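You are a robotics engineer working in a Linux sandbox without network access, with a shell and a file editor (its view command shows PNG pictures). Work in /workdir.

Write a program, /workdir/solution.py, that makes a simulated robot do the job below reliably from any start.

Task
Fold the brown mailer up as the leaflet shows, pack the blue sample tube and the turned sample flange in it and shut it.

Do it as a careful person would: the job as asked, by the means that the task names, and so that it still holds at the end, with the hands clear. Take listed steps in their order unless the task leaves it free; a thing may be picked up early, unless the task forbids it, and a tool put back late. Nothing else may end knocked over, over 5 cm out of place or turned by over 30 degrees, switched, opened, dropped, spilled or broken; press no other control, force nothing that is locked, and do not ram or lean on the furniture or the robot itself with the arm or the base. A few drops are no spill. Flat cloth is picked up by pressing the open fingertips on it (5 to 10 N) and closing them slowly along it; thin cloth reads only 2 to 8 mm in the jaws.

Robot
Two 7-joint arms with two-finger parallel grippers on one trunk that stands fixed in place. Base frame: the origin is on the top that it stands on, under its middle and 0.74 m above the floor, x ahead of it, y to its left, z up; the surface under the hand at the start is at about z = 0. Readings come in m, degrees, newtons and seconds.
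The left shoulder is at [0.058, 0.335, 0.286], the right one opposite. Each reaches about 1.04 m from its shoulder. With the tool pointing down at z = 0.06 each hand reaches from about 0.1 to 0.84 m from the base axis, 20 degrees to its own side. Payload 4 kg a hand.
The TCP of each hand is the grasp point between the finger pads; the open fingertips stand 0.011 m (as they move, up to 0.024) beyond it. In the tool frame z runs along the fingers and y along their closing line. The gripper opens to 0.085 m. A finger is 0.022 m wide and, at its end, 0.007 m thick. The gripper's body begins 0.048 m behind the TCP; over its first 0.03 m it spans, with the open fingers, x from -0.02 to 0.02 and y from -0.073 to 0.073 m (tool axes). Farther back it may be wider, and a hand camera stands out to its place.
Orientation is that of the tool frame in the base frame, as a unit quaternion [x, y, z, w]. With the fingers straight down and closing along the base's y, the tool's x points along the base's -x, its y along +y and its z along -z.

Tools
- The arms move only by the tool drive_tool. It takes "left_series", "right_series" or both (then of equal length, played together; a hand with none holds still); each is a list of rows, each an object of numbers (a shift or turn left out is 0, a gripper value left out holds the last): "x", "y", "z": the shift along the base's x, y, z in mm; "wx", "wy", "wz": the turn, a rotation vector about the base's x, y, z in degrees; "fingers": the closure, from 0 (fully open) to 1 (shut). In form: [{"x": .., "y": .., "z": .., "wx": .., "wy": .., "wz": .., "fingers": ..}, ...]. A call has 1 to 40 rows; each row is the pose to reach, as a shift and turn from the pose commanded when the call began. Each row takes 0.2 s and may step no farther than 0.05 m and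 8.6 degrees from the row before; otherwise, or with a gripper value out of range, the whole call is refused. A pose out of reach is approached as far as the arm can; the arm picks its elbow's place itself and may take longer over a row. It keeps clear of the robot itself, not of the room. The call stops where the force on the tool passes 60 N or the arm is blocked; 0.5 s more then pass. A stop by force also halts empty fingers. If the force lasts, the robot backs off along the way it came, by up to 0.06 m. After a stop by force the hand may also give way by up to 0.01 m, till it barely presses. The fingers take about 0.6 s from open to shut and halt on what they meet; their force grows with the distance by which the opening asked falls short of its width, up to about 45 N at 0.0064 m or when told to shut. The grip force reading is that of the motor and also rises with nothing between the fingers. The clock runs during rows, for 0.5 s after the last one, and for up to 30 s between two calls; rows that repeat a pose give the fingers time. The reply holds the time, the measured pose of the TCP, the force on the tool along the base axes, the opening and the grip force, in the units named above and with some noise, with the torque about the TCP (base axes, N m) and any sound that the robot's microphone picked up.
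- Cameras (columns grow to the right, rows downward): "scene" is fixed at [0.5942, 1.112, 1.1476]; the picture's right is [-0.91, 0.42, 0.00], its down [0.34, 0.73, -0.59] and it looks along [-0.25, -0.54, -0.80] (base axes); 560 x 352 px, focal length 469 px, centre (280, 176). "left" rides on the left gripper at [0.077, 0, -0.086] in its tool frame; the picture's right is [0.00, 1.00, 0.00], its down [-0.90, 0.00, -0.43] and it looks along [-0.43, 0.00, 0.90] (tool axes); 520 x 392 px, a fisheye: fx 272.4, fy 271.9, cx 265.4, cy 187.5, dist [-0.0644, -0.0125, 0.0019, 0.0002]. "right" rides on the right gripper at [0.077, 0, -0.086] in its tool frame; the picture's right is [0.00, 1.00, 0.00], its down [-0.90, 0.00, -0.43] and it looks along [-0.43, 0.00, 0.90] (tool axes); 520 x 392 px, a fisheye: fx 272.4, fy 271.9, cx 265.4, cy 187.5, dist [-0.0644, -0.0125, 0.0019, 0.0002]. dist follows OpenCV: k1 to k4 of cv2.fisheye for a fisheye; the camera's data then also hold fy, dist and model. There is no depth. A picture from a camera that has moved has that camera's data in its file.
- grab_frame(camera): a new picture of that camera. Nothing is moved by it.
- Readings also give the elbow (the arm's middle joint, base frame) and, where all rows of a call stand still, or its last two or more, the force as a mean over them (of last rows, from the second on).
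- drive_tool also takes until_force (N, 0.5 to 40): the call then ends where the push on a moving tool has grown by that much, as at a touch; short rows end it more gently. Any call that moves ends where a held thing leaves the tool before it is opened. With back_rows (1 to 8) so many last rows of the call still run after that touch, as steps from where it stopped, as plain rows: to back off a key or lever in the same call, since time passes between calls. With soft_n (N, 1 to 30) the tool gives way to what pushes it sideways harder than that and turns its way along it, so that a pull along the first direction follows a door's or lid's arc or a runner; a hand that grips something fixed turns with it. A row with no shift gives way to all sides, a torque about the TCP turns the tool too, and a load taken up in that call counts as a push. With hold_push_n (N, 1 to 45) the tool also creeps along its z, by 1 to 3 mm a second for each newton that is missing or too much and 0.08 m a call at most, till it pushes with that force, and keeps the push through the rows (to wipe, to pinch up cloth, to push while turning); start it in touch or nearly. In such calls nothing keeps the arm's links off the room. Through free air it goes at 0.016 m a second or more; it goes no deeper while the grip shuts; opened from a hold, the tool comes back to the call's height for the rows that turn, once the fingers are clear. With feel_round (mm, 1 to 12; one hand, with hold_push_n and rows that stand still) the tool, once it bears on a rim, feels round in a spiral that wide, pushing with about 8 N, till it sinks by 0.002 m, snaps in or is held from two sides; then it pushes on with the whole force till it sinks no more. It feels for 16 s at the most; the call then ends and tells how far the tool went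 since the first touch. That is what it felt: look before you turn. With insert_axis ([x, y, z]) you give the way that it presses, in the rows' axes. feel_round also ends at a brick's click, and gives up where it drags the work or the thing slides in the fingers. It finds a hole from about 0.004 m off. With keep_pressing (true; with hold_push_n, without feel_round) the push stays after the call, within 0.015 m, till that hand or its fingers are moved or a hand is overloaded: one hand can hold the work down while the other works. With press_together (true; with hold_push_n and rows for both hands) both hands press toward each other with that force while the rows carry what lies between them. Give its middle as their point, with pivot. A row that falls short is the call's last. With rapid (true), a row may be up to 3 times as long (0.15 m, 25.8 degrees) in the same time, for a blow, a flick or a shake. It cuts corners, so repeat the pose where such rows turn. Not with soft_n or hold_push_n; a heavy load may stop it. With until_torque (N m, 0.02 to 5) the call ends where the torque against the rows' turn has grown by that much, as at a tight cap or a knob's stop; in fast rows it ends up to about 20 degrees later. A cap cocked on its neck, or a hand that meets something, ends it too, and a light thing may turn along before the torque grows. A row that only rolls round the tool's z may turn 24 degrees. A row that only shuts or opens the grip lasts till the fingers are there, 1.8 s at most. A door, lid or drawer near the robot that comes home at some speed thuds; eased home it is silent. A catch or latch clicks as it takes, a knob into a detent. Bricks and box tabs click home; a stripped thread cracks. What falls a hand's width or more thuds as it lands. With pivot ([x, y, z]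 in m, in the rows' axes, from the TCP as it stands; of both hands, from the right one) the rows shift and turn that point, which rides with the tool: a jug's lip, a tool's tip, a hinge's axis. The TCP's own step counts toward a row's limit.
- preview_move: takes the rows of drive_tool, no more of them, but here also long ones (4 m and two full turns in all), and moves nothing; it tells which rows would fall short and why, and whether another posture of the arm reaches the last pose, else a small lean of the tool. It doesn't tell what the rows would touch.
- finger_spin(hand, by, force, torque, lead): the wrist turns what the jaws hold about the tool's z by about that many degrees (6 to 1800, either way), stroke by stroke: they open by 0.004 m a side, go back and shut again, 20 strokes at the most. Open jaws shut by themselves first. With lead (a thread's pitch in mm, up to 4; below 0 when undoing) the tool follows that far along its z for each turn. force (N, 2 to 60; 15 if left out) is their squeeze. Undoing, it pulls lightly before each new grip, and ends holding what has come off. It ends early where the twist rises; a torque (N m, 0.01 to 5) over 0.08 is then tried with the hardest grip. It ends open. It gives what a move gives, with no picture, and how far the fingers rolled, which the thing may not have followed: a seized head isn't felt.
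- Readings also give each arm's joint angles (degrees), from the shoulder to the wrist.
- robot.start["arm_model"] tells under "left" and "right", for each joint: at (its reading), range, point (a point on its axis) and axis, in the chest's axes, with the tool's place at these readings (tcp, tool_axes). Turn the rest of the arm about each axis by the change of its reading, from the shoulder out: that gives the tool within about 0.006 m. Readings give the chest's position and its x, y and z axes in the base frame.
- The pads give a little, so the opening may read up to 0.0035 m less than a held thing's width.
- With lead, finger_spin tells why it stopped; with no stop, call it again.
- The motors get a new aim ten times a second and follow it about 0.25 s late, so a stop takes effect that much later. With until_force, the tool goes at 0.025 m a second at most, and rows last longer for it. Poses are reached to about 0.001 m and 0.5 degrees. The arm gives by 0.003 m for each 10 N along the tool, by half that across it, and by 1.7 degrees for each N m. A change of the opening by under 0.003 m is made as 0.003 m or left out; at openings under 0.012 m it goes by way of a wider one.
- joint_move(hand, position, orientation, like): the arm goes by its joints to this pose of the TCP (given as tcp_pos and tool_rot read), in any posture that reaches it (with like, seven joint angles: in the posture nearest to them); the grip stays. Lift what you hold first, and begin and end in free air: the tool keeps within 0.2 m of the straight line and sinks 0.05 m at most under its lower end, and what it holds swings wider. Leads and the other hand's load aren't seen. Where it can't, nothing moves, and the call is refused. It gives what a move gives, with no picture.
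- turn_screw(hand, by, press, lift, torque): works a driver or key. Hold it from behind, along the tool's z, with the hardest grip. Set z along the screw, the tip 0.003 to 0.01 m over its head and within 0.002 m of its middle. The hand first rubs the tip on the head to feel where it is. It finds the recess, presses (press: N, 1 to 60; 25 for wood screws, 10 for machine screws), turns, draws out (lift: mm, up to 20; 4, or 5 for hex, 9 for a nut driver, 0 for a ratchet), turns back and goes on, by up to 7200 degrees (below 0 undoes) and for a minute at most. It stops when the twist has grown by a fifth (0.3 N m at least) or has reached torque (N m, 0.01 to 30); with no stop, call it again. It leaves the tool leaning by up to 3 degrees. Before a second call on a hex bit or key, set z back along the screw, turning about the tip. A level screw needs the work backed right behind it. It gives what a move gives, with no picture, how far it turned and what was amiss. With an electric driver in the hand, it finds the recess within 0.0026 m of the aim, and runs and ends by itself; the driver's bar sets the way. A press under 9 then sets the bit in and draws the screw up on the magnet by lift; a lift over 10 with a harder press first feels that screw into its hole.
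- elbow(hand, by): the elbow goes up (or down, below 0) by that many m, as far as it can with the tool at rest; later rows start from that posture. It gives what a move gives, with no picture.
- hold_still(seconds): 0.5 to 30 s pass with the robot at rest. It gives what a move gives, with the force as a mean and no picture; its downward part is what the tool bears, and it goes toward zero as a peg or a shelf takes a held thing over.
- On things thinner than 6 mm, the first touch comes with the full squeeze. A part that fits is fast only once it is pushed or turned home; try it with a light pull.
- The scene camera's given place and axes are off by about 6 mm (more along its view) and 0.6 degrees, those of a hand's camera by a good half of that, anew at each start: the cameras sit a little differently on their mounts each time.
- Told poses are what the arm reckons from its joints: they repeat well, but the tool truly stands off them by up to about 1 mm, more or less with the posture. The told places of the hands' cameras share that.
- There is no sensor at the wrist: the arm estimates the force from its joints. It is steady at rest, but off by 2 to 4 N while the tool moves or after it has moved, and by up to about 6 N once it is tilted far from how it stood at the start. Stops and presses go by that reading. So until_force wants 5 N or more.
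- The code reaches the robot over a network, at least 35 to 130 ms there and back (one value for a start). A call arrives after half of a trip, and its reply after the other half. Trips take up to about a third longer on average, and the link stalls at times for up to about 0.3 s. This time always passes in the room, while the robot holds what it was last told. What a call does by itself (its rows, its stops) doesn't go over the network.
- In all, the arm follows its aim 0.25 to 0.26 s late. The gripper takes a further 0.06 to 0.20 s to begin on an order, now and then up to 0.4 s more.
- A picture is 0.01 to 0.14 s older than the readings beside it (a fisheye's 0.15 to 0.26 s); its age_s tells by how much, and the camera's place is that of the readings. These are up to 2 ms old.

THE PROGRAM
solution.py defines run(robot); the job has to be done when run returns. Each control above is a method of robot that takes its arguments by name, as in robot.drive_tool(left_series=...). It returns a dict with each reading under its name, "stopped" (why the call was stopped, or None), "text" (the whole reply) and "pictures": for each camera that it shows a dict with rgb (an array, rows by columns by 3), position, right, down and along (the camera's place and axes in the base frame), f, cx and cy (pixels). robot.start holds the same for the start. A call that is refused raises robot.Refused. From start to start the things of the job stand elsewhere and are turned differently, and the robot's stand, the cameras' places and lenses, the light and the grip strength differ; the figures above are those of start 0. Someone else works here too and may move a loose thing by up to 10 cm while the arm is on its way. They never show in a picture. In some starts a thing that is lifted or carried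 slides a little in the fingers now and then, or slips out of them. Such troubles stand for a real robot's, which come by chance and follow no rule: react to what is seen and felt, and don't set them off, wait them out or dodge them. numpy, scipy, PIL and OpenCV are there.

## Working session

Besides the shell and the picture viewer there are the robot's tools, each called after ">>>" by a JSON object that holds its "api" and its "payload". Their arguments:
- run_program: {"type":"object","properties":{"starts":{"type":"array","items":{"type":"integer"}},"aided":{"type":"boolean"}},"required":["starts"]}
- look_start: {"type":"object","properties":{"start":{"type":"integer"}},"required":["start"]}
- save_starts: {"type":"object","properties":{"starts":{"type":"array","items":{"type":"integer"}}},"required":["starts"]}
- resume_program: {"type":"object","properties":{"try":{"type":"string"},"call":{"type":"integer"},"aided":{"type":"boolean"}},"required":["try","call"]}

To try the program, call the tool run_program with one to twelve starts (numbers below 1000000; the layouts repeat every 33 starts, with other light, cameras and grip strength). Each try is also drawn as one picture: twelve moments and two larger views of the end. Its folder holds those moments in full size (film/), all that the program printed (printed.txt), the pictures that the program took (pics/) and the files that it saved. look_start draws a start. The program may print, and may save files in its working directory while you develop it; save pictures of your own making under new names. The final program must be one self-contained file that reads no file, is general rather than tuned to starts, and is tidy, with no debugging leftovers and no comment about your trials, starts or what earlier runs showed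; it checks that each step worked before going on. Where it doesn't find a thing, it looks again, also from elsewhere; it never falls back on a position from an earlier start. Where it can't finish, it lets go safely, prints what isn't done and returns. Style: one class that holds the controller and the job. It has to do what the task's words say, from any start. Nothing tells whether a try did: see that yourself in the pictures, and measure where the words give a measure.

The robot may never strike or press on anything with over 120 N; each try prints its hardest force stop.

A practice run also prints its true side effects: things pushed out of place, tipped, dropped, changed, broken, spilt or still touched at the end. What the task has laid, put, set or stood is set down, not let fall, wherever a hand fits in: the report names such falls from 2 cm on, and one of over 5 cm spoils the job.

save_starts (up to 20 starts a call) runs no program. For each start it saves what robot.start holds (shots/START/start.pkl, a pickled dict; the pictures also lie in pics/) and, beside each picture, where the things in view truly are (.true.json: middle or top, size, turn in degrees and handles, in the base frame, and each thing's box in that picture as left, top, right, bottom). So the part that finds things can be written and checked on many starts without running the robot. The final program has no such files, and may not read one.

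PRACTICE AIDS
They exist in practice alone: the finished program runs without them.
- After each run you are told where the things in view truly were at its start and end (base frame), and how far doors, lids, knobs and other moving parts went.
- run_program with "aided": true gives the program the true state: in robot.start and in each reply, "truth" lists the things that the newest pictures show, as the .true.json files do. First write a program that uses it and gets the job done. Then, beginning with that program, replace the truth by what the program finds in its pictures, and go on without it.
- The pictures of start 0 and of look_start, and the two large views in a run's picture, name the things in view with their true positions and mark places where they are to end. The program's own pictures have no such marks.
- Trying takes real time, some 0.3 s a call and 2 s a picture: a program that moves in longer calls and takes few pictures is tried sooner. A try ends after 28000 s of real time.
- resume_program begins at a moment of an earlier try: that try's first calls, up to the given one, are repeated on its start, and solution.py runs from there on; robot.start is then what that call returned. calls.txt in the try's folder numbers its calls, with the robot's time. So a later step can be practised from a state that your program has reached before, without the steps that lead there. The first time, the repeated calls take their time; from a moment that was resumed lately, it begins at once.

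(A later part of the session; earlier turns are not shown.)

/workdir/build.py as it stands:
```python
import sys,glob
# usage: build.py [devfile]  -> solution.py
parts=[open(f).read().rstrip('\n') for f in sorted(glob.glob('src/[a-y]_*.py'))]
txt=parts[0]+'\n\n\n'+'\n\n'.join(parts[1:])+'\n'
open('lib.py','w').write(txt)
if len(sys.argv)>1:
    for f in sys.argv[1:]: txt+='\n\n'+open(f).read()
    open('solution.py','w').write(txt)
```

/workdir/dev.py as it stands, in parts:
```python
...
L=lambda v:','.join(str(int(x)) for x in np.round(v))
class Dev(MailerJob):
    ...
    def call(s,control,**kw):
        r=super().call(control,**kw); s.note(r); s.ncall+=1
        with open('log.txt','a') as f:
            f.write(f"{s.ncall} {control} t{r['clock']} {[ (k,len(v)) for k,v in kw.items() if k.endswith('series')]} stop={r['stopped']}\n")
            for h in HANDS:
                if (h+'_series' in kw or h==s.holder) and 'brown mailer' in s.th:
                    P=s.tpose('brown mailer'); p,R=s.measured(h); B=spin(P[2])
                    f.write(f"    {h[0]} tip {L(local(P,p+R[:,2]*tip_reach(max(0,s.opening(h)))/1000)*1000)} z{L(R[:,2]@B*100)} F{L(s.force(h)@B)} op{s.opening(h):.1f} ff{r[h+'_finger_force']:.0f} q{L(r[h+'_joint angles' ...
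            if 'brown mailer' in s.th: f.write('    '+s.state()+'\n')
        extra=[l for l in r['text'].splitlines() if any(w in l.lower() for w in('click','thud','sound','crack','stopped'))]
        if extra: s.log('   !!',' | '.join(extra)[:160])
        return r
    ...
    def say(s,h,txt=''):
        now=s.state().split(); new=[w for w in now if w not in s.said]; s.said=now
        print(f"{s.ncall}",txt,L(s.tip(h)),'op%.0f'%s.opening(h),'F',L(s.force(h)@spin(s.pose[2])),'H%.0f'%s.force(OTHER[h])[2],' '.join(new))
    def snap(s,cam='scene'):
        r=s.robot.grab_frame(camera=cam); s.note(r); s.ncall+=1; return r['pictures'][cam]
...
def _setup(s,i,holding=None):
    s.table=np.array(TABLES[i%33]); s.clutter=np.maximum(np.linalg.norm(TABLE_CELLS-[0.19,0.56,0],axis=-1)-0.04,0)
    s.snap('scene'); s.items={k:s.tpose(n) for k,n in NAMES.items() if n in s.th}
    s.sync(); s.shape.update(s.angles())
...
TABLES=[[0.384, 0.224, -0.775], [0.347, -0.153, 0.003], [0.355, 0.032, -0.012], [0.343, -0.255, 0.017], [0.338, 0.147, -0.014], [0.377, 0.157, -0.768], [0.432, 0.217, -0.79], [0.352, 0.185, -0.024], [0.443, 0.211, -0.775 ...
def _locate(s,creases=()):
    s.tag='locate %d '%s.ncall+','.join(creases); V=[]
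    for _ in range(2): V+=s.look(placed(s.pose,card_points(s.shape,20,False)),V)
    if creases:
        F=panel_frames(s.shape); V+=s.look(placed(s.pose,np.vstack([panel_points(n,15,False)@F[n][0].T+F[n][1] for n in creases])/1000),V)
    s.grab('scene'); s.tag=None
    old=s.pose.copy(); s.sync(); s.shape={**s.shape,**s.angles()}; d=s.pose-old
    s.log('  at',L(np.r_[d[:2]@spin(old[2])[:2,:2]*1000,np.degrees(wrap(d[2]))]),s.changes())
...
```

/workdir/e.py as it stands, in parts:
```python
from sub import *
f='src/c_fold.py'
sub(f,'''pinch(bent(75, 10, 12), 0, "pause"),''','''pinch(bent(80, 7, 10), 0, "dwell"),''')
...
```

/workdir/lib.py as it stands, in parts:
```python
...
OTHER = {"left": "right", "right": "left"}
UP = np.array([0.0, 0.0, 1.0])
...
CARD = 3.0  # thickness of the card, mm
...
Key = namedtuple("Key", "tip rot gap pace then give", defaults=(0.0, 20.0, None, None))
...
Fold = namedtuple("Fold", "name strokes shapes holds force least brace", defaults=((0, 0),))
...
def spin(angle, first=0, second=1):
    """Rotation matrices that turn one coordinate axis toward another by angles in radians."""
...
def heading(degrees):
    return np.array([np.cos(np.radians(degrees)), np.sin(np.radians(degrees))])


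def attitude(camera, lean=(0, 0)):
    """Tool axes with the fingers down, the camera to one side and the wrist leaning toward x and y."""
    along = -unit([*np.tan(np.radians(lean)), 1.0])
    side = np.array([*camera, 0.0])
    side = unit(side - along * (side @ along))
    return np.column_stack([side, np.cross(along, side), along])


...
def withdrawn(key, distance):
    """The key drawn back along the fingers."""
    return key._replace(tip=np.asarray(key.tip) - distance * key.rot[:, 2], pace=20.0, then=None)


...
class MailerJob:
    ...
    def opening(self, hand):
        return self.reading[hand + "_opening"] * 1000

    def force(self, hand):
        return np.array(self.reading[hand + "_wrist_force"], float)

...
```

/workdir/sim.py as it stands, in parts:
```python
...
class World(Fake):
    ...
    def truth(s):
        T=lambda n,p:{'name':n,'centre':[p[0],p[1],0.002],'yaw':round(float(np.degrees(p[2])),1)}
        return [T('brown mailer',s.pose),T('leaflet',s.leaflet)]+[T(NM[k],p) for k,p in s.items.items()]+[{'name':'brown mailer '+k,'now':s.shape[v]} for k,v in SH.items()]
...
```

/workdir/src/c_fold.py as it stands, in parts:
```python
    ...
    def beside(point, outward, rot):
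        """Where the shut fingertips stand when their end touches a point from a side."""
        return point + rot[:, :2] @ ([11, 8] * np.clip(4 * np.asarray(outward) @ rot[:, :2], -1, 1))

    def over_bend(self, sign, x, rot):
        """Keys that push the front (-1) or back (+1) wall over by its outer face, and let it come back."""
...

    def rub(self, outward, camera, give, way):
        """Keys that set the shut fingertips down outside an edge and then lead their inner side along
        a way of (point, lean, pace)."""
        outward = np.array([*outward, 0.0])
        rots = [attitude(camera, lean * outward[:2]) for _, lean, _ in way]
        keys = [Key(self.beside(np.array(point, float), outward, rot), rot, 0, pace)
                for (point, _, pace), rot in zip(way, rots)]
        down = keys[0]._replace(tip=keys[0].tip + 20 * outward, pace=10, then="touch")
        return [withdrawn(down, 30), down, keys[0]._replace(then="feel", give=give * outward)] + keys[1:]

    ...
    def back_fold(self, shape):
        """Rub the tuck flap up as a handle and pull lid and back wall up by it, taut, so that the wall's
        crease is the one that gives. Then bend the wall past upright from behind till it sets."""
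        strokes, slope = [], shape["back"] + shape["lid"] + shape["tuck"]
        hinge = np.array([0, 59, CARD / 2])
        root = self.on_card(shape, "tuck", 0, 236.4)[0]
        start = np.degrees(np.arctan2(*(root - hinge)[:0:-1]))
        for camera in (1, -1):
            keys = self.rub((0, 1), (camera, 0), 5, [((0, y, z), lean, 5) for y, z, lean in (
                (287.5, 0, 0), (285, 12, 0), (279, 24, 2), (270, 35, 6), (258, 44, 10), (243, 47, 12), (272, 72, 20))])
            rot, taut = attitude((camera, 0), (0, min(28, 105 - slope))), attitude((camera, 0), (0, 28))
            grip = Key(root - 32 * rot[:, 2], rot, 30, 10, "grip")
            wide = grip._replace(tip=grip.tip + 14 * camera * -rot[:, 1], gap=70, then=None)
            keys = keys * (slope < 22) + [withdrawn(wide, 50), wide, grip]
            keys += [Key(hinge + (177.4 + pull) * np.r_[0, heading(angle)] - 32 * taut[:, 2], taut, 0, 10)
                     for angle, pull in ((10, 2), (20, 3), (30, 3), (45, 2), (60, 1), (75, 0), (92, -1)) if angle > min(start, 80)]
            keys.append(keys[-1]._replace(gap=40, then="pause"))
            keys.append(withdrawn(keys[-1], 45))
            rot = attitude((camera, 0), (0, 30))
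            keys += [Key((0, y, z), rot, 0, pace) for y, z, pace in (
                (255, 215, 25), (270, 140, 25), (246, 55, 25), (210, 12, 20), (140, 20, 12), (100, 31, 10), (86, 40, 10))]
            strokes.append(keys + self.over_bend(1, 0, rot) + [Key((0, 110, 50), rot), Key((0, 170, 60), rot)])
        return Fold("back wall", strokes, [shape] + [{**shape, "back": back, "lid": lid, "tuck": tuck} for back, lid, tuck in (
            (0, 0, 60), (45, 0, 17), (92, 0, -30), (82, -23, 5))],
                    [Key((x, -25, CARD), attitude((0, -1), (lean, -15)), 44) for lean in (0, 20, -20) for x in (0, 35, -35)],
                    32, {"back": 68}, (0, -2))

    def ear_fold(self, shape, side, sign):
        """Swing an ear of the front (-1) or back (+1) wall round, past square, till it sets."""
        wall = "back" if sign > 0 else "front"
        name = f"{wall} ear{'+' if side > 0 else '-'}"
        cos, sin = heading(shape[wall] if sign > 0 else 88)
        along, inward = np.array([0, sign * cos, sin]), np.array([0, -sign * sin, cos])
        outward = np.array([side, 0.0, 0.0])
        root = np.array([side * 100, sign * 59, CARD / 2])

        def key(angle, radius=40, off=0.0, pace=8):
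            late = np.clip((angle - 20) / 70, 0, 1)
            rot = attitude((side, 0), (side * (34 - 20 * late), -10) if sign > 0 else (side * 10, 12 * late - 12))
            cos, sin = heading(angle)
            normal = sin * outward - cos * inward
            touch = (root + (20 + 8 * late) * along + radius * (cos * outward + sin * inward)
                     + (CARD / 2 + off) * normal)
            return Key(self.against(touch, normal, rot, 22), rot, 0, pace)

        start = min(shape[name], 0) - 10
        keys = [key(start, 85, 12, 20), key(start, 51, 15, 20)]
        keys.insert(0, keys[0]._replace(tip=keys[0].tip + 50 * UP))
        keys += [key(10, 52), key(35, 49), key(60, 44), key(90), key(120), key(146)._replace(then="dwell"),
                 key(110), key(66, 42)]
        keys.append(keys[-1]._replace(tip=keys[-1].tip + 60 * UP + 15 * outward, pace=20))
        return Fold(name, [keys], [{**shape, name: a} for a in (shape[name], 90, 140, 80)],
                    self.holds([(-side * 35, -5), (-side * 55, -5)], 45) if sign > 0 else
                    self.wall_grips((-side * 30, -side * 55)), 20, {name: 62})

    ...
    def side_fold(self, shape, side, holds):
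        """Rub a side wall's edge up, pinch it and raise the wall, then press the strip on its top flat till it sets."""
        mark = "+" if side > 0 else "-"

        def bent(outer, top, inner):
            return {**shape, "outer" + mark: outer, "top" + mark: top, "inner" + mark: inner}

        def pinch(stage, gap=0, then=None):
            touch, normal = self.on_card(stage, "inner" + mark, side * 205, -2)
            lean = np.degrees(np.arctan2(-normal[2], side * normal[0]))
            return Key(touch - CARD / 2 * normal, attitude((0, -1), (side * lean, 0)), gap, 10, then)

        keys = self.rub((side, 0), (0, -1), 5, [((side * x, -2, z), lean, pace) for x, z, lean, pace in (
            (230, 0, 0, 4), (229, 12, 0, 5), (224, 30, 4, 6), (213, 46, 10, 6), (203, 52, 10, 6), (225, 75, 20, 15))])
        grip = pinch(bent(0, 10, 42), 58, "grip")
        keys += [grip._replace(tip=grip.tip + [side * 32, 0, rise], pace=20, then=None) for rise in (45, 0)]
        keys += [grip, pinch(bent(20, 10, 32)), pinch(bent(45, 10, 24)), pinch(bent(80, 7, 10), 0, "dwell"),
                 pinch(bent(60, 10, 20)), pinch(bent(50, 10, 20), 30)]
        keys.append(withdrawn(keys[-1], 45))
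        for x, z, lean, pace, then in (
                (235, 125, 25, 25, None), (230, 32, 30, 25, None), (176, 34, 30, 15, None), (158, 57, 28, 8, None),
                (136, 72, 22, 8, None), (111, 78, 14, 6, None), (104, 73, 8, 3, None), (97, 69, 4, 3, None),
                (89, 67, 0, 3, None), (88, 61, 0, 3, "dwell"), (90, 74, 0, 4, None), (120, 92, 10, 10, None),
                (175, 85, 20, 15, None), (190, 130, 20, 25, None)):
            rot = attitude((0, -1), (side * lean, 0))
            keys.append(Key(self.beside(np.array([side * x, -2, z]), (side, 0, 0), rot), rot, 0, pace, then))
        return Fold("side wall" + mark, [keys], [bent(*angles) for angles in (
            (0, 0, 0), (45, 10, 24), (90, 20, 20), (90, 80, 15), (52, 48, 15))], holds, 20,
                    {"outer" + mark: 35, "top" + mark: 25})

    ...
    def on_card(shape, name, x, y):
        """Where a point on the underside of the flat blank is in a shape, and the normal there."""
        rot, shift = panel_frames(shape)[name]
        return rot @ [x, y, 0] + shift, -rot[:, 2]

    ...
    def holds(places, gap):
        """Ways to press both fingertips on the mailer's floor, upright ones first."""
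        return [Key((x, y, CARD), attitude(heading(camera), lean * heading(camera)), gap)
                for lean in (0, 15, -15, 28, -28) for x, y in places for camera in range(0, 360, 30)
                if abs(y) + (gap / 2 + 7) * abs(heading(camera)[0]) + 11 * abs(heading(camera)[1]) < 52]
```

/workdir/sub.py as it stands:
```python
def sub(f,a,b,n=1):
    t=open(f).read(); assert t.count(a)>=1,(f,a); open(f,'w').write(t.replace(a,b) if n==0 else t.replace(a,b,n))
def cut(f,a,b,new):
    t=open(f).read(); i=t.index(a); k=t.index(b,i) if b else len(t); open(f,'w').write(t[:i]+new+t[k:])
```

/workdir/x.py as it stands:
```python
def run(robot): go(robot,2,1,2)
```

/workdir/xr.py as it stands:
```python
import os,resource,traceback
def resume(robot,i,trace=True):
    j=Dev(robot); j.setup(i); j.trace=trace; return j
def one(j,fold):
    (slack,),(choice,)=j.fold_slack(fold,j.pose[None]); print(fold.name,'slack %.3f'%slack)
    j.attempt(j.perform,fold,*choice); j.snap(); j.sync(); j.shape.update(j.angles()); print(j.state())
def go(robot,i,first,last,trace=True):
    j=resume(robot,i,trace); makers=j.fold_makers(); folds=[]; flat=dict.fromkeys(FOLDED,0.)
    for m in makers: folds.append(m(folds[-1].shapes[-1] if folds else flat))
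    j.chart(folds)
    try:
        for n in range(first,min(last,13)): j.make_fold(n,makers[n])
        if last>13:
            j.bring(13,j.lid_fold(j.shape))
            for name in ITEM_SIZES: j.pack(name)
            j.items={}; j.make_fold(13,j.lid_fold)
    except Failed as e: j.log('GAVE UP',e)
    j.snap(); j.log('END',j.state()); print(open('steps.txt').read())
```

```bash
cd /workdir; export OMP_NUM_THREADS=1; cat off.py | head -30; python - <<'E'
from off import *
out=[]
for i in range(33):
    th=truth(i); t=th['leaflet']; out.append([round(t['centre'][0],3),round(t['centre'][1],3),round(float(np.radians(t['yaw'])),3)])
s=open('dev.py').read()
s=s.replace("def _locate(s","LEAFLETS=%r\ndef _locate(s"%out,1)
s=s.replace("    s.snap('scene'); s.items={k","    s.leaflet=np.array(LEAFLETS[i%33]); s.snap('scene'); s.items={k")
s=s.replace("if any(w in l.lower() for w in('click','thud','sound','crack','stopped'))]","if any(w in l.lower() for w in('click','thud','sound','crack','stopped')) and 'stops so far' not in l]")
open('dev.py','w').write(s)
E
python build.py dev.py xr.py x.py; grep -n "stops so far" runs/051_start2/steps.txt | head -2
```

```text
import pickle,time,sys
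from lib import *
from lay import truth
from mont import mont
np.set_printoptions(precision=3,suppress=True,linewidth=200)
class R:
    class Refused(Exception): pass
def job(i,table=None):
    r=R(); r.start=pickle.load(open(f'shots/{i}/start.pkl','rb')); j=MailerJob(r); th=truth(i)
    P=lambda n:np.array([*th[n]['centre'][:2],np.radians(th[n]['yaw'])])
    j.leaflet=P('leaflet'); j.pose=P('brown mailer'); j.table=np.array(table or [0.35,-0.05,0.])
    return j
16:134 t277    !! stops so far: 1, the hardest at 60 N | stopped in row 35 (left hand): the force on the tool passed its limit at 60 N (the readings are from after the stop); the
18:135 t279    !! stops so far: 1, the hardest at 60 N
```

>>> {"api": "resume_program", "payload": {"try": "051_start2", "call": 99, "aided": true}}

```text
start 2: the program ran to its end; ended at 470 s after 152 calls; force stops 2, the hardest at 60 N; side effects: none; picture: runs/054_start2/film.png
truly, at the start (base frame, m): brown mailer middle [0.199, 0.087, 0.002], turned 173.0 degrees; blue sample tube middle [0.227, 0.312, 0.01], turned 176.0 degrees; brown mailer inside top [0.198, 0.083, 0.003], turned 173.0 degrees; turned sample flange middle [0.067, -0.211, 0.009], turned -105.0 degrees; brown mailer left wall top middle [0.368, 0.068, 0.002], turned to 0.0 degrees (shut 90.0, open 0.0); brown mailer left inner wall middle [0.402, 0.064, 0.002], turned to 0.0 degrees (shut 90.0, open 0.0); brown mailer left outer wall middle [0.333, 0.072, 0.002], turned to -0.0 degrees (shut 90.0, open 0.0); leaflet middle [0.585, 0.046, 0.133], turned -90.0 degrees; brown mailer left back ear middle [0.314, -0.016, 0.002], turned to 0.0 degrees (shut 90.0, open 0.0); brown mailer left front ear middle [0.334, 0.162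, 0.002], turned to -0.0 degrees (shut 90.0, open 0.0); brown mailer left lid wing middle [0.293, -0.105, 0.002], turned to 0.0 degrees (shut 90.0, open 0.0); tape measure middle [0.54, 0.61, 0.033], turned -120.0 degrees; brown mailer back wall middle [0.188, -0.003, 0.002], turned to -0.0 degrees (shut 90.0, open 0.0); brown mailer front wall middle [0.209, 0.177, 0.002], turned to 0.0 degrees (shut 90.0, open 0.0); brown mailer lid middle [0.178, -0.091, 0.002], turned to -0.0 degrees (shut 90.0, open 0.0); brown mailer tuck flap middle [0.168, -0.176, 0.002], turned to -0.0 degrees (shut 90.0, open 0.0)
truly, at the end (base frame, m): brown mailer middle [0.445, -0.277, 0.002], turned 158.0 degrees; blue sample tube middle [0.227, 0.312, 0.01], turned 176.0 degrees; brown mailer inside top [0.443, -0.281, 0.003], turned 158.0 degrees; turned sample flange middle [0.026, -0.592, 0.009], turned -160.0 degrees; brown mailer tuck flap middle [0.361, -0.485, 0.12], turned to 25.7 degrees (shut 90.0, open 0.0); brown mailer left lid wing middle [0.491, -0.47, 0.066], turned to 0.3 degrees (shut 90.0, open 0.0); brown mailer lid middle [0.385, -0.426, 0.066], turned to 0.3 degrees (shut 90.0, open 0.0); brown mailer left back ear middle [0.53, -0.403, 0.018], turned to 0.5 degrees (shut 90.0, open 0.0); brown mailer back wall middle [0.413, -0.357, 0.018], turned to 32.2 degrees (shut 90.0, open 0.0); brown mailer right lid wing middle [0.278, -0.383, 0.066], turned to 0.4 degrees (shut 90.0, open 0.0); brown mailer left outer wall middle [0.57, -0.328, 0.002], turned to 0.3 degrees (shut 90.0, open 0.0); brown mailer left wall top middle [0.602, -0.341, 0.002], turned to -0.2 degrees (shut 90.0, open 0.0); brown mailer left inner wall middle [0.634, -0.354, 0.002], turned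 to -0.2 degrees (shut 90.0, open 0.0); brown mailer left front ear middle [0.587, -0.261, 0.031], turned to -12.6 degrees (shut 90.0, open 0.0); brown mailer right back ear middle [0.296, -0.308, 0.018], turned to 0.2 degrees (shut 90.0, open 0.0); brown mailer front wall middle [0.469, -0.219, 0.033], turned to 82.6 degrees (shut 90.0, open 0.0)
truly, parts that move: brown mailer left wall top turns from 90 (shut) to 0 (open) degrees: 0 at the start, -0.3 to 0 on the way, -0.2 at the end; brown mailer left inner wall turns from 90 (shut) to 0 (open) degrees: 0 at the start, -0.2 to 0.1 on the way, -0.2 at the end; brown mailer left outer wall turns from 90 (shut) to 0 (open) degrees: -0 at the start, -0 to 0.8 on the way, 0.3 at the end; brown mailer left back ear turns from 90 (shut) to 0 (open) degrees: 0 at the start, 0 to 1.1 on the way, 0.5 at the end; brown mailer left front ear turns from 90 (shut) to 0 (open) degrees: -0 at the start, -12.8 to -0 on the way, -12.6 at the end; brown mailer left lid wing turns from 90 (shut) to 0 (open) degrees: 0 at the start, 0 to 0.4 on the way, 0.3 at the end; brown mailer back wall turns from 90 (shut) to 0 (open) degrees: -0 at the start, -0 to 87.9 on the way, 32.2 at the end; brown mailer front wall turns from 90 (shut) to 0 (open) degrees: 0 at the start, 0 to 88 on the way, 82.6 at the end
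uck=48 o+=1
128 k4[0,244,91] 2,239,91 op3 F -1,-6,-4 H26 b=21 tuck=40
129 k5[0,230,120] 1,226,118 op3 F -2,-5,-4 H26 -0.307 b=30 tuck=30
130 k6[0,201,157] 1,198,154 op3 F -2,-5,-5 H26 b=44 tuck=16
131 k7[0,163,184] 1,162,184 op3 F -2,-2,-5 H26 0.003 t1] b=57 lid=2
132 k8[0,120,201] 1,120,201 op3 F -1,0,-4 H26 0.002 b=72 lid=4 tuck=-14
133 k9[0,68,206] 1,68,206 op3 F -2,3,-4 H26 t0] b=88 lid=6 tuck=-31
134 k10[0,68,206] 0,67,206 op40 F -1,1,1 H26 b=77 tuck=14
135 k11[0,89,246] 1,89,246 op40 F 0,1,0 H26 b=32 tuck=17
136 k12[0,255,215] 1,255,215 op0 F 0,0,0 H25 
137 k13[0,270,140] 1,270,140 op0 F -1,0,0 H25 
138 k14[0,246,55] 1,246,55 op0 F -1,1,1 H25 b=23 tuck=48
139 k15[0,210,12] -1,220,15 op0 F -2,16,7 H25 [0.431 -0.305 b=17 tuck=103 o+=0
140 k16[0,140,20] -1,200,17 op0 F -1,0,0 H7 [0.445 -0.277 158.0 b=30 tuck=41 o+=1
1 t203 lead [ 0.411 -0.329  2.793]
20 t264   at -1,0,0 f=86 fe-=-13 fe+=-13
20 t264 BACK WALL right [ 0.412 -0.329  2.793] slack 0.024 k 0,316,30 hold 0,-25,3 0,-97,-26 0,26,-97
67 t345    !! stopped in row 5 (left hand): the held thing left the tool; the commanded pose is now the measured one
77 t360   at -3,-13,-1 b=9 tuck=83
77 t360 BACK WALL right [ 0.419 -0.318  2.775] slack 0.024 k 0,271,101 hold 0,-25,3 0,-97,-26 0,26,-97
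85 t372    !! stopped in row 1 (left hand): the held thing left the tool; the commanded pose is now the measured one
105 t405    !! stopped in row 3 (left hand): the force on the tool passed its limit at 60 N (the readings are from after the stop); the commanded pose is now the measured one
105 t405 TROUBLE the right hand was stopped in a fold stopped in row 3 (left hand): the force on the tool passed its limit at 60 N (the readings are from after the stop); the commanded pose is now the measured one
115 t418   at -4,-13,0 b=14 tuck=40
115 t418 BACK WALL right [ 0.428 -0.307  2.775] slack 0.016 k 0,284,107 hold 0,-25,3 0,-97,-26 0,26,-97
140 t456    !! stopped in row 4 (left hand): the force on the tool passed its limit at 60 N (the readings are from after the stop); the commanded pose is now the measured one
140 t456 TROUBLE the right hand was stopped in a fold stopped in row 4 (left hand): the force on the tool passed its limit at 60 N (the readings are from after the stop); the commanded pose is now the measured one
149 t469   at -5,-34,-1 b=32 tuck=26
149 t469 GAVE UP the back wall does not stay folded
150 t469 END [0.445 -0.277 0.002 158.0 t0] f=83 b=32 tuck=26 fe-=-13 fe+=-13 o-=0 t-=-0 i-=-0 o+=0 t+=-0 i+=-0
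```

```bash
cd /workdir; head -42 runs/054_start2/printed.txt
```

```text
31 k1[0,315,-2] 0,315,0 op0 F 1,1,6 H31 [0.412 -0.330 0.002 160.0 t0] f=86 fe-=-13 fe+=-13 o-=0 t-=-0 i-=0 o+=0 t+=0 i+=0
32 k2[0,296,-1] 0,300,0 op0 F 0,8,2 H31 
33 k3[0,293,11] 0,299,11 op0 F -1,10,0 H31 lid=2
34 k4[0,287,23] -1,297,24 op0 F 0,15,2 H31 lid=5 tuck=4
35 k5[0,278,34] -2,286,35 op0 F -1,14,2 H29 [0.416 -0.324 lid=8 tuck=11 o-=1 o+=1
36 k6[0,266,42] 0,265,42 op0 F -1,-3,0 H30 [0.417 tuck=15
37 k7[0,251,45] 0,251,45 op0 F -1,2,-1 H29 
38 k8[0,280,69] 0,280,69 op0 F 0,0,0 H29 t+=-0
39 k9[0,287,65] 0,287,65 op70 F -1,0,0 H28 
40 k10[0,264,21] 0,264,21 op70 F -1,1,0 H28 
41 k11[0,251,28] 0,255,28 op31 F -2,5,-1 H29 lid=2 tuck=32
42 k12[0,251,28] 0,245,28 op4 F -2,-6,1 H28 [0.416 -0.325 tuck=57
43 k13[0,251,60] 1,244,59 op4 F -2,-9,-4 H27 -0.327 b=8 lid=5 tuck=47
44 k14[0,244,91] 1,237,88 op3 F -2,-9,-5 H26 [0.415 -0.328 t1] b=15 lid=8 tuck=37
45 k15[0,230,119] 0,225,117 op3 F -1,-6,-7 H28 0.004 t3] b=21 tuck=29
46 k16[0,201,156] 0,199,153 op3 F -2,-3,-6 H28 0.005 b=35 tuck=16
47 k17[0,163,184] 0,163,183 op3 F -2,-1,-6 H28 t4] b=49 tuck=2
48 k18[0,120,200] 0,120,201 op3 F -5,0,-6 H27 0.004 t2] b=66 lid=7 tuck=-12
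49 k19[0,68,205] -1,69,205 op3 F -4,3,-6 H26 0.003 159.0 t1] b=86 lid=5 tuck=-28
50 k20[0,68,205] 0,68,206 op40 F 0,1,0 H25 0.002 t0] b=78 lid=6
51 k21[0,89,245] 0,89,246 op40 F 1,-1,0 H26 b=31 i-=-0
52 k22[0,255,214] 1,255,214 op0 F 0,-1,0 H25 tuck=3
53 k23[0,270,139] 0,271,139 op0 F -1,1,1 H25 
54 k24[0,246,54] -1,250,55 op0 F -2,5,2 H24 [0.420 -0.319 b=3 tuck=64 o+=0
55 k25[0,210,11] 1,213,13 op0 F 3,5,6 H22 -0.318 tuck=136 o+=1
56 k26[0,140,19] 0,141,20 op0 F 0,0,2 H22 tuck=131
57 k27[0,100,30] 1,100,30 op0 F -1,1,-1 H22 b=8 tuck=83
58 k28[0,86,39] 0,85,39 op0 F 0,0,-1 H22 
59 k29[0,67,45] 0,68,45 op0 F -1,0,-1 H22 
60 k30[0,47,41] 0,47,41 op0 F -2,1,0 H22 
61 k31[0,33,32] 0,33,32 op0 F 0,0,0 H22 
62 k32[0,21,15] 0,22,15 op0 F 1,0,0 H22 
64 k33[0,51,43] 0,51,43 op0 F -1,-1,0 H22 
65 k34[0,110,49] 0,110,50 op0 F -1,0,-1 H22 
66 k35[0,170,59] 1,170,59 op0 F -1,1,1 H22 
90 k1[0,258,52] -1,259,53 op70 F -1,0,0 H34 [0.421 -0.320 f=85 b=9 o-=0 i+=-0
91 k2[0,245,56] 0,246,57 op30 F -2,0,0 H33 b=8 tuck=76
92 k3[0,245,56] 0,246,57 op3 F -1,-2,0 H34 tuck=69
93 k4[0,251,61] -1,252,62 op3 F 2,-1,-1 H33 b=10 tuck=53
94 k5[0,244,91] -1,244,92 op3 F -3,-2,-2 H33 b=20 tuck=43
95 k6[0,230,120] 0,231,120 op3 F -1,-1,-1 H33 b=30 tuck=33
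96 k7[0,201,157] 0,203,158 op3 F 0,1,0 H33 b=44 tuck=18
```

```bash
cd /workdir; export OMP_NUM_THREADS=1; python - <<'E'
from sub import *
cut('src/c_fold.py','    def rub(self, outward','    def ear_fold(','''    def scoop(self, edge, outward, camera, grip):
        """Keys that lift an edge off the table with one pad of the open hand, slide that pad under it
        and go on to a key that pinches the flap. Under an edge that is up already, the pad just slides."""
        outward = np.array([*outward, 0.0])

        def key(beyond, height, lean, pace, then=None):
            across = heading(lean)[0] * outward - heading(lean)[1] * UP
            tip = edge * [1, 1, 0] + beyond * outward + height * UP - 38 * across
            return Key(tip, attitude(camera, lean * outward[:2]), 76, pace, then, 5 * outward)

        lean = np.degrees(np.arccos(-grip.rot[2, 2]))
        if edge[2] > 14:
            under = key(8, edge[2] - 9 - 0.15 * edge[2], lean, 10)
            return [withdrawn(under, 60), under, grip]
        down = key(20, 0.7, 6, 10, "touch")
        return [withdrawn(down, 35), down, key(-5, 0.7, 6, 4, "feel"), key(-5.5, 8, 10, 4), key(-7, 16, 20, 4),
                key(-9, 20, lean, 4), key(-22, 18, lean, 5), grip]

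    def front_fold(self, shape):
        """Rub the front wall's edge up with a fingertip, then bend the wall past upright till it sets."""
        strokes = []
        for camera in ((0, -1), (1, 0), (-1, 0), (0, 1)):
            for x in (30, -30):
                keys = []
                for angle, lean, press in ((0, 0, 10), (10, 0, 10), (20, 0, 10), (30, 4, 9), (40, 10, 8), (48, 15, 6)):
                    rot = attitude(camera, (0, -lean))
                    touch = np.array([x, -59 - 62.5 * heading(angle)[0] + press, 62.5 * heading(angle)[1]])
                    keys.append(Key(self.beside(touch, (0, -1, 0), rot), rot, 0, 4))
                down = keys[0]._replace(tip=keys[0].tip - [0, 20, 0], pace=10, then="touch")
                keys[:1] = withdrawn(down, 30), down, keys[0]._replace(then="feel", give=np.array([0, -10, 0]))
                if shape["front"] > 20:
                    keys = [Key((x, -145, height), rot, 0, 10) for height in (70, 10)] + [Key((x, -95, 14), rot, 0, 8)]
                strokes.append(keys + self.over_bend(-1, x, rot) + [Key((x, -100, 50), rot), Key((x, -110, 90), rot)])
        return Fold("front wall", strokes, [shape] + [{**shape, "front": a} for a in (50, 90, 120, 145)]
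                    + [{**shape, "front": 88, "front ear+": -20, "front ear-": -20}],
                    self.holds([(0, 15), (-25, 15), (25, 15), (0, 35)], 44), 40, {"front": 68}, (0, -6))

    def back_fold(self, shape):
        """Take the tuck flap as a handle and pull lid and back wall up by it, taut, so that the wall's
        crease is the one that gives. Then bend the wall past upright from behind till it sets."""
        strokes, slope = [], shape["back"] + shape["lid"] + shape["tuck"]
        hinge = np.array([0, 59, CARD / 2])
        root, edge = (self.on_card(shape, "tuck", 0, y)[0] for y in (236.4, 292.5))
        start = np.degrees(np.arctan2(*(root - hinge)[:0:-1]))
        for camera in ((1, 0), (-1, 0)):
            rot = attitude(camera, (0, min(28, 105 - slope)))
            keys = self.scoop(edge, (0, 1), camera, Key(root - 32 * rot[:, 2], rot, 30, 8, "grip"))
            for angle, pull, lean in ((10, 1, 28), (20, 2, 28), (30, 2, 28), (45, 2, 28), (60, 1, 28), (75, 0, 28),
                                      (92, -1, 22), (108, -1, 14)):
                rot = attitude(camera, (0, lean))
                if angle > min(start, 100):
                    keys.append(Key(hinge + (177.4 + pull) * np.r_[0, heading(angle)] - 32 * rot[:, 2], rot, 0, 10))
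            keys[-1] = keys[-1]._replace(then="dwell")
            keys.append(keys[-1]._replace(gap=40, then="pause"))
            keys.append(withdrawn(keys[-1], 45))
            rot = attitude((0, 1), (0, 30))
            keys += [Key((0, y, z), rot, 0, pace) for y, z, pace in (
                (175, 252, 25), (265, 195, 25), (265, 110, 25), (205, 25, 20), (140, 20, 12), (100, 31, 10), (86, 40, 10))]
            strokes.append(keys + self.over_bend(1, 0, rot) + [Key((0, 110, 50), rot), Key((0, 170, 60), rot)])
        return Fold("back wall", strokes, [shape] + [{**shape, "back": back, "lid": lid, "tuck": tuck} for back, lid, tuck in (
            (0, 0, 60), (45, 0, 17), (105, 0, -30), (82, -23, 5))],
                    [Key((x, -25, CARD), attitude((0, -1), (lean, -18)), 44) for lean in (0, 20, -20) for x in (0, 35, -35)],
                    34, {"back": 68}, (0, -2))

''')
cut('src/c_fold.py','        keys = self.rub((side, 0), (0, -1), 5','        keys.append(withdrawn(keys[-1], 45))\n        for x, z, lean','''        edge = self.on_card(shape, "inner" + mark, side * 233, -2)[0]
        keys = self.scoop(edge, (side, 0), (0, -1), pinch(bent(0, 10, 42) if edge[2] < 40 else shape, 30, "grip"))
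        keys += [pinch(bent(20, 10, 32)), pinch(bent(45, 10, 24))][:2 * (edge[2] < 70)]
        keys += [pinch(bent(80, 7, 10), 0, "dwell"), pinch(bent(60, 10, 20)), pinch(bent(50, 10, 20), 30)]
''')
sub('src/c_fold.py','"""Rub a side wall\'s edge up, pinch it and raise the wall,','"""Scoop a side wall\'s edge up, pinch it and raise the wall,')
E
sed -n '/def side_fold/,/def lock_fold/p' src/c_fold.py; cat > x.py <<'E'
def run(robot): go(robot,2,1,4)
E
python build.py dev.py xr.py x.py; python t9.py 0
```

```text
    def side_fold(self, shape, side, holds):
        """Scoop a side wall's edge up, pinch it and raise the wall, then press the strip on its top flat till it sets."""
        mark = "+" if side > 0 else "-"

        def bent(outer, top, inner):
            return {**shape, "outer" + mark: outer, "top" + mark: top, "inner" + mark: inner}

        def pinch(stage, gap=0, then=None):
            touch, normal = self.on_card(stage, "inner" + mark, side * 205, -2)
            lean = np.degrees(np.arctan2(-normal[2], side * normal[0]))
            return Key(touch - CARD / 2 * normal, attitude((0, -1), (side * lean, 0)), gap, 10, then)

        edge = self.on_card(shape, "inner" + mark, side * 233, -2)[0]
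        keys = self.scoop(edge, (side, 0), (0, -1), pinch(bent(0, 10, 42) if edge[2] < 40 else shape, 30, "grip"))
        keys += [pinch(bent(20, 10, 32)), pinch(bent(45, 10, 24))][:2 * (edge[2] < 70)]
        keys += [pinch(bent(80, 7, 10), 0, "dwell"), pinch(bent(60, 10, 20)), pinch(bent(50, 10, 20), 30)]
        keys.append(withdrawn(keys[-1], 45))
        for x, z, lean, pace, then in (
                (235, 125, 25, 25, None), (230, 32, 30, 25, None), (176, 34, 30, 15, None), (158, 57, 28, 8, None),
                (136, 72, 22, 8, None), (111, 78, 14, 6, None), (104, 73, 8, 3, None), (97, 69, 4, 3, None),
                (89, 67, 0, 3, None), (88, 61, 0, 3, "dwell"), (90, 74, 0, 4, None), (120, 92, 10, 10, None),
                (175, 85, 20, 15, None), (190, 130, 20, 25, None)):
            rot = attitude((0, -1), (side * lean, 0))
            keys.append(Key(self.beside(np.array([side * x, -2, z]), (side, 0, 0), rot), rot, 0, pace, then))
        return Fold("side wall" + mark, [keys], [bent(*angles) for angles in (
            (0, 0, 0), (45, 10, 24), (90, 20, 20), (90, 80, 15), (52, 48, 15))], holds, 20,
                    {"outer" + mark: 35, "top" + mark: 25})

    def lock_fold(self, shape, side, holds):
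front wall cells>3mm 641 >15 348 >25 117 free 8889 here finite 595 min 143 moved finite 8897
back wall cells>3mm 164 >15 98 >25 0 free 5189 here finite 156 min 143 moved finite 5121
front ear+ cells>3mm 383 >15 248 >25 167 free 6064 here finite 346 min 136 moved finite 6059
front ear- cells>3mm 470 >15 287 >25 192 free 6124 here finite 430 min 109 moved finite 6120
back ear+ cells>3mm 863 >15 557 >25 156 free 6175 here finite 762 min 99 moved finite 6171
back ear- cells>3mm 765 >15 495 >25 185 free 6188 here finite 625 min 98 moved finite 6184
side wall- cells>3mm 558 >15 420 >25 187 free 6209 here finite 469 min 98 moved finite 6209
inner wall- cells>3mm 438 >15 261 >25 106 free 6969 here finite 415 min 88 moved finite 6965
side wall+ cells>3mm 517 >15 367 >25 261 free 7377 here finite 492 min 66 moved finite 7342
inner wall+ cells>3mm 556 >15 368 >25 246 free 8305 here finite 530 min 66 moved finite 8254
wing+ cells>3mm 333 >15 186 >25 103 free 8688 here finite 279 min 51 moved finite 8592
wing- cells>3mm 403 >15 264 >25 185 free 8930 here finite 233 min 31 moved finite 8790
tuck flap cells>3mm 1625 >15 964 >25 634 free 9156 here finite 1548 min 0 moved finite 8965
lid cells>3mm 389 >15 237 >25 139 free 8958 here finite 389 min 0 moved finite 8830
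258.57883003621464 [0.04]
```

```bash
cd /workdir; export OMP_NUM_THREADS=1; python - <<'E'
from sub import *
sub('src/c_fold.py',"lean = np.degrees(np.arccos(-grip.rot[2, 2]))","lean = np.degrees(np.arctan2(-grip.rot[:, 2] @ outward, -grip.rot[2, 2]))")
sub('src/c_fold.py','''[keys], [bent(*angles) for angles in (
            (0, 0, 0), (45, 10, 24),''','''[keys], [shape] + [bent(*angles) for angles in (
            (45, 10, 24),''')
sub('dev.py',"""print(f"{s.ncall}",txt,L(s.tip(h)),'op%.0f'%s.opening(h),'F',L(s.force(h)@spin(s.pose[2])),'H%.0f'%s.force(OTHER[h])[2],' '.join(new))""","""s.log('     ',txt,L(s.tip(h)),'op%.0f'%s.opening(h),'F',L(s.force(h)@spin(s.pose[2])),'H%.0f'%s.force(OTHER[h])[2],' '.join(new))""")
sub('xr.py',"; print(open('steps.txt').read())","")
E
python build.py dev.py xr.py x.py
```

```text
(no output)
```

>>> {"api": "resume_program", "payload": {"try": "054_start2", "call": 118, "aided": true}}

```text
start 2: the program ran to its end; ended at 468 s after 122 calls; force stops 2, the hardest at 60 N; side effects: none; picture: runs/055_start2/film.png
truly, at the start (base frame, m): brown mailer middle [0.199, 0.087, 0.002], turned 173.0 degrees; blue sample tube middle [0.227, 0.312, 0.01], turned 176.0 degrees; brown mailer inside top [0.198, 0.083, 0.003], turned 173.0 degrees; turned sample flange middle [0.067, -0.211, 0.009], turned -105.0 degrees; brown mailer left wall top middle [0.368, 0.068, 0.002], turned to 0.0 degrees (shut 90.0, open 0.0); brown mailer left inner wall middle [0.402, 0.064, 0.002], turned to 0.0 degrees (shut 90.0, open 0.0); brown mailer left outer wall middle [0.333, 0.072, 0.002], turned to -0.0 degrees (shut 90.0, open 0.0); leaflet middle [0.585, 0.046, 0.133], turned -90.0 degrees; brown mailer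 left back ear middle [0.314, -0.016, 0.002], turned to 0.0 degrees (shut 90.0, open 0.0); brown mailer left front ear middle [0.334, 0.162, 0.002], turned to -0.0 degrees (shut 90.0, open 0.0); brown mailer left lid wing middle [0.293, -0.105, 0.002], turned to 0.0 degrees (shut 90.0, open 0.0); tape measure middle [0.54, 0.61, 0.033], turned -120.0 degrees; brown mailer back wall middle [0.188, -0.003, 0.002], turned to -0.0 degrees (shut 90.0, open 0.0); brown mailer front wall middle [0.209, 0.177, 0.002], turned to 0.0 degrees (shut 90.0, open 0.0); brown mailer lid middle [0.178, -0.091, 0.002], turned to -0.0 degrees (shut 90.0, open 0.0); brown mailer tuck flap middle [0.168, -0.176, 0.002], turned to -0.0 degrees (shut 90.0, open 0.0)
truly, at the end (base frame, m): brown mailer middle [0.416, -0.322, 0.002], turned 160.0 degrees; blue sample tube middle [0.227, 0.312, 0.01], turned 176.0 degrees; brown mailer inside top [0.414, -0.326, 0.003], turned 160.0 degrees; turned sample flange middle [0.026, -0.592, 0.009], turned -160.0 degrees; brown mailer left back ear middle [0.503, -0.449, 0.002], turned to 0.7 degrees (shut 90.0, open 0.0); brown mailer back wall middle [0.384, -0.407, 0.002], turned to 0.0 degrees (shut 90.0, open 0.0); brown mailer left lid wing middle [0.462, -0.531, 0.002], turned to 0.5 degrees (shut 90.0, open 0.0); brown mailer lid middle [0.354, -0.49, 0.002], turned to -0.0 degrees (shut 90.0, open 0.0); brown mailer left outer wall middle [0.542, -0.368, 0.002], turned to 0.5 degrees (shut 90.0, open 0.0); brown mailer front wall middle [0.437, -0.264, 0.033], turned to 85.0 degrees (shut 90.0, open 0.0); brown mailer left wall top middle [0.575, -0.38, 0.002], turned to -0.2 degrees (shut 90.0, open 0.0); brown mailer right front ear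 middle [0.321, -0.215, 0.031], turned to -12.7 degrees (shut 90.0, open 0.0); brown mailer left front ear middle [0.557, -0.302, 0.031], turned to -12.7 degrees (shut 90.0, open 0.0); brown mailer left inner wall middle [0.607, -0.392, 0.002], turned to -0.3 degrees (shut 90.0, open 0.0); brown mailer tuck flap middle [0.324, -0.57, 0.002], turned to 1.3 degrees (shut 90.0, open 0.0); brown mailer right outer wall middle [0.289, -0.275, 0.002], turned to 0.3 degrees (shut 90.0, open 0.0)
truly, parts that move: brown mailer left wall top turns from 90 (shut) to 0 (open) degrees: 0 at the start, -0.3 to 0 on the way, -0.2 at the end; brown mailer left inner wall turns from 90 (shut) to 0 (open) degrees: 0 at the start, -0.3 to 0.1 on the way, -0.3 at the end; brown mailer left outer wall turns from 90 (shut) to 0 (open) degrees: -0 at the start, -0 to 0.8 on the way, 0.5 at the end; brown mailer left back ear turns from 90 (shut) to 0 (open) degrees: 0 at the start, 0 to 0.8 on the way, 0.7 at the end; brown mailer left front ear turns from 90 (shut) to 0 (open) degrees: -0 at the start, -12.8 to -0 on the way, -12.7 at the end; brown mailer left lid wing turns from 90 (shut) to 0 (open) degrees: 0 at the start, 0 to 0.6 on the way, 0.5 at the end; brown mailer back wall turns from 90 (shut) to 0 (open) degrees: -0 at the start, -0 to 1.9 on the way, 0 at the end; brown mailer front wall turns from 90 (shut) to 0 (open) degrees: 0 at the start, 0 to 88 on the way, 85 at the end
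```

```bash
cd /workdir; cat runs/055_start2/steps.txt | cut -c1-170
```

```text
1 t263 BACK WALL right [ 0.412 -0.329  2.793] slack 0.021 k 0,278,39 hold 0,-25,3 0,-95,-31 0,31,-95
12 t306       k1[0,275,3] 0,275,4 op77 F -1,1,4 H34 [0.412 -0.330 0.002 160.0 t0] f=85 fe-=-13 fe+=-13 o-=0 t-=-0 i-=0 o+=0 t+=0
13 t308       k2[0,250,3] 0,255,4 op78 F 0,11,0 H35 
14 t309       k3[0,250,13] 0,255,14 op78 F 0,11,1 H35 
15 t311       k4[0,250,28] -1,256,29 op78 F 1,9,1 H34 [0.413 lid=3
16 t312       k5[0,250,36] 0,257,37 op78 F 0,10,0 H34 lid=4
17 t314       k6[0,237,34] -2,252,37 op80 F -3,21,2 H34 [0.415 -0.328 tuck=7 o+=1
18 t315       k7[0,251,27] -1,259,27 op31 F 0,11,0 H32 [0.423 -0.314 159.0 tuck=8 o-=1
19 t318       k8[0,251,28] -1,262,30 op0 F 0,15,2 H25 [0.427 -0.306 f=84 lid=5 tuck=12 o+=0
19 t318 TROUBLE the card is not between the fingers of the right hand None
21 t321    !! stopped in row 4 (left hand): the held thing left the tool; the commanded pose is now the measured one
30 t331   at -1,-31,0 f=84 fe-=-13 fe+=-13
30 t331 lead [ 0.411 -0.329  2.793]
46 t358   at 1,1,0 
46 t358 BACK WALL right [ 0.41  -0.329  2.793] slack 0.023 k 0,278,39 hold 0,-25,3 0,-95,-31 0,31,-95
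58 t377       k1[0,275,3] -1,274,4 op77 F 0,1,5 H34 [0.411 -0.330 160.0 f=85 o-=0 i-=-0 t+=-0 i+=-0
59 t379       k2[0,250,4] -1,255,5 op78 F -1,12,0 H34 
60 t380       k3[0,250,14] -1,255,14 op78 F 0,9,0 H34 
61 t382       k4[0,250,28] -1,256,29 op78 F 2,10,1 H34 [0.412 lid=3
62 t383       k5[0,250,37] -2,257,38 op78 F 0,10,0 H34 lid=4
63 t385       k6[0,237,35] -3,249,37 op79 F -2,17,1 H33 [0.417 -0.325 tuck=5 o-=1 o+=1
64 t386       k7[0,251,27] -3,261,28 op31 F -4,13,2 H31 [0.422 -0.317 159.0 tuck=8
65 t387    !! stopped in row 2 (left hand): the force on the tool passed its limit at 60 N (the readings are from after the stop); the commanded pose is now the measured 
65 t387       k8[0,251,28] -2,263,29 op9 F 0,0,-1 H2 [0.427 -0.307 o+=0
65 t387 TROUBLE the card is not between the fingers of the right hand stopped in row 2 (left hand): the force on the tool passed its limit at 60 N (the readings are from 
76 t402   at -6,-27,-1 
76 t402 lead [ 0.411 -0.329  2.793]
91 t428   at 0,-1,0 
91 t428 BACK WALL right [ 0.411 -0.328  2.793] slack 0.023 k 0,278,39 hold 0,-25,3 0,-95,-31 0,31,-95
103 t446       k1[0,275,3] -1,274,4 op77 F 0,0,4 H34 [0.411 -0.329 160.0 o-=0
104 t448       k2[0,250,3] -1,255,4 op78 F 0,10,2 H34 
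105 t449       k3[0,250,13] -1,255,14 op78 F 0,9,0 H34 
106 t450       k4[0,250,28] -1,256,29 op78 F 2,11,1 H34 lid=3
107 t452       k5[0,250,36] -2,257,37 op78 F 1,11,0 H34 lid=4
108 t453    !! stopped in row 3 (left hand): the force on the tool passed its limit at 60 N (the readings are from after the stop); the commanded pose is now the measured
108 t453       k6[0,237,34] -3,254,35 op76 F 0,0,1 H2 [0.416 -0.322 o-=1
108 t453 TROUBLE the right hand was stopped in a fold stopped in row 3 (left hand): the force on the tool passed its limit at 60 N (the readings are from after the stop);
119 t467   at -3,-7,0 
119 t467 GAVE UP the back wall does not stay folded
120 t467 END [0.416 -0.322 0.002 160.0 t0] f=85 fe-=-13 fe+=-13 o-=0 t-=-0 i-=-0 o+=0 t+=-0 i+=-0
```

```bash
cd /workdir; ls runs/052_start2 runs/051_start2 | head -30; f=$(ls runs/052_start2/*.py 2>/dev/null | head -1); echo $f; [ -n "$f" ] && sed -n '/def back_fold/,/def ear_fold/p' $f; cat runs/052_start2/printed.txt | head -30 | cut -c1-150
```

```text
runs/051_start2:
calls.txt
film
film.png
log.txt
pics
printed.txt
solution.py
steps.txt
view001.pkl
view002.pkl
view003.pkl
view004.pkl
view005.pkl
view006.pkl
view007.pkl
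view008.pkl
view009.pkl
view010.pkl
view011.pkl
view012.pkl
view013.pkl
view014.pkl
view015.pkl
view016.pkl
view017.pkl
view018.pkl
view019.pkl
view020.pkl
view021.pkl
runs/052_start2/solution.py
    def back_fold(self, shape):
        """Rub the lid's far edge up till it stays up a little, plough under it to the back wall and bend
        that past upright."""
        strokes = []
        for x in (0, 40, -40):
            keys = self.rub((0, 1), (0, 1), 5, [((x, y, z), lean, pace) for y, z, lean, pace in (
                (288, 0, 0, 4), (287, 12, 0, 6), (283, 35, 4, 6), (272, 60, 10, 6), (255, 66, 10, 6),
                (305, 62, 10, 20), (308, 6, 10, 20), (284, 6, 12, 8), (273, 36, 22, 8), (256, 70, 30, 8),
                (224, 102, 33, 10), (182, 122, 34, 10), (138, 122, 34, 10), (105, 100, 32, 10), (82, 66, 30, 10),
                (72, 46, 28, 10))])
            rot = keys[-1].rot
            keys = keys[7:] if self.on_card(shape, "tuck", 0, 292)[0][2] > 25 else keys
            strokes.append(keys + self.over_bend(1, x, rot) + [Key((x, 110, 50), rot), Key((x, 170, 60), rot)])
        return Fold("back wall", strokes, [shape] + [{**shape, "back": back, "lid": lid, "tuck": 13}
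                                                     for back, lid in ((30, 18), (80, 15), (82, -23))],
                    [Key((x, -25, CARD), attitude((0, -1), (0, -15)), 44, then="press") for x in (0, 35, -35)], 25,
                    {"back": 68}, (0, 2))

    def ear_fold(self, shape, side, sign):
back wall slack 0.024
12 k1[-40,319,-2] -40,319,0 op0 F 0,-1,5 H25 [0.387 -0.323 0.002 150.0 t0] f=86 fe-=-13 fe+=-13 o-=0 t-=-0 i-=0 o+=0 t+=0 i+=0
13 k2[-40,299,-1] -41,305,0 op0 F 1,10,0 H25 
14 k3[-40,298,11] -41,304,13 op0 F 0,10,2 H25 lid=2
15 k4[-40,294,34] -42,301,36 op0 F -1,13,3 H25 [0.388 b=4 lid=7
16 k5[-40,283,58] -43,292,61 op0 F -2,15,4 H25 151.0 b=3 lid=14 tuck=10
17 k6[-40,266,64] -40,266,64 op0 F -1,1,1 H25 -0.322 tuck=13
18 k7[-40,316,60] -40,316,60 op0 F -2,1,0 H25 -0.323
19 k8[-40,319,4] -40,319,4 op0 F -1,0,0 H25 
20 k9[-40,295,3] -41,299,5 op0 F 2,6,2 H25 tuck=16
21 k10[-40,283,31] -41,285,33 op0 F -1,4,0 H25 lid=8 tuck=25
22 k11[-40,266,64] -40,266,65 op0 F -1,1,0 H25 b=10 lid=12 tuck=22
23 k12[-40,233,95] -40,234,97 op0 F -1,2,1 H25 b=18 lid=17
24 k13[-40,191,115] -40,192,116 op0 F -2,3,0 H25 [0.389 b=17 lid=41 tuck=14
25 k14[-40,147,115] -40,147,117 op0 F 0,3,2 H25 b=8 lid=74
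26 k15[-40,114,94] -40,115,95 op0 F -1,1,2 H25 b=9 lid=91
27 k16[-40,92,60] -40,91,61 op0 F -1,2,1 H25 b=7 lid=118
28 k17[-40,82,40] -40,84,44 op0 F 0,5,8 H25 lid=135
29 k18[-40,70,44] -41,75,46 op0 F 0,10,4 H24 b=7 lid=136 tuck=-19 w-=-2 w+=-2
30 k19[-40,50,40] -43,60,45 op0 F 1,18,15 H22 [0.391 -0.320 152.0 b=14 lid=139 tuck=-48 o-=1 o+=1 w-=-8 w+=-8
31 k20[-40,36,31] -43,59,45 op0 F 0,3,5 H2 [0.397 -0.307 154.0 b=3 lid=137 tuck=-30 o+=0 w-=-6 w+=-6
[0.398 -0.304 0.002 155.0 t0] f=86 b=6 lid=90 tuck=-25 fe-=-13 fe+=-13 o-=0 t-=-0 i-=0 o+=0 t+=0 i+=0
```

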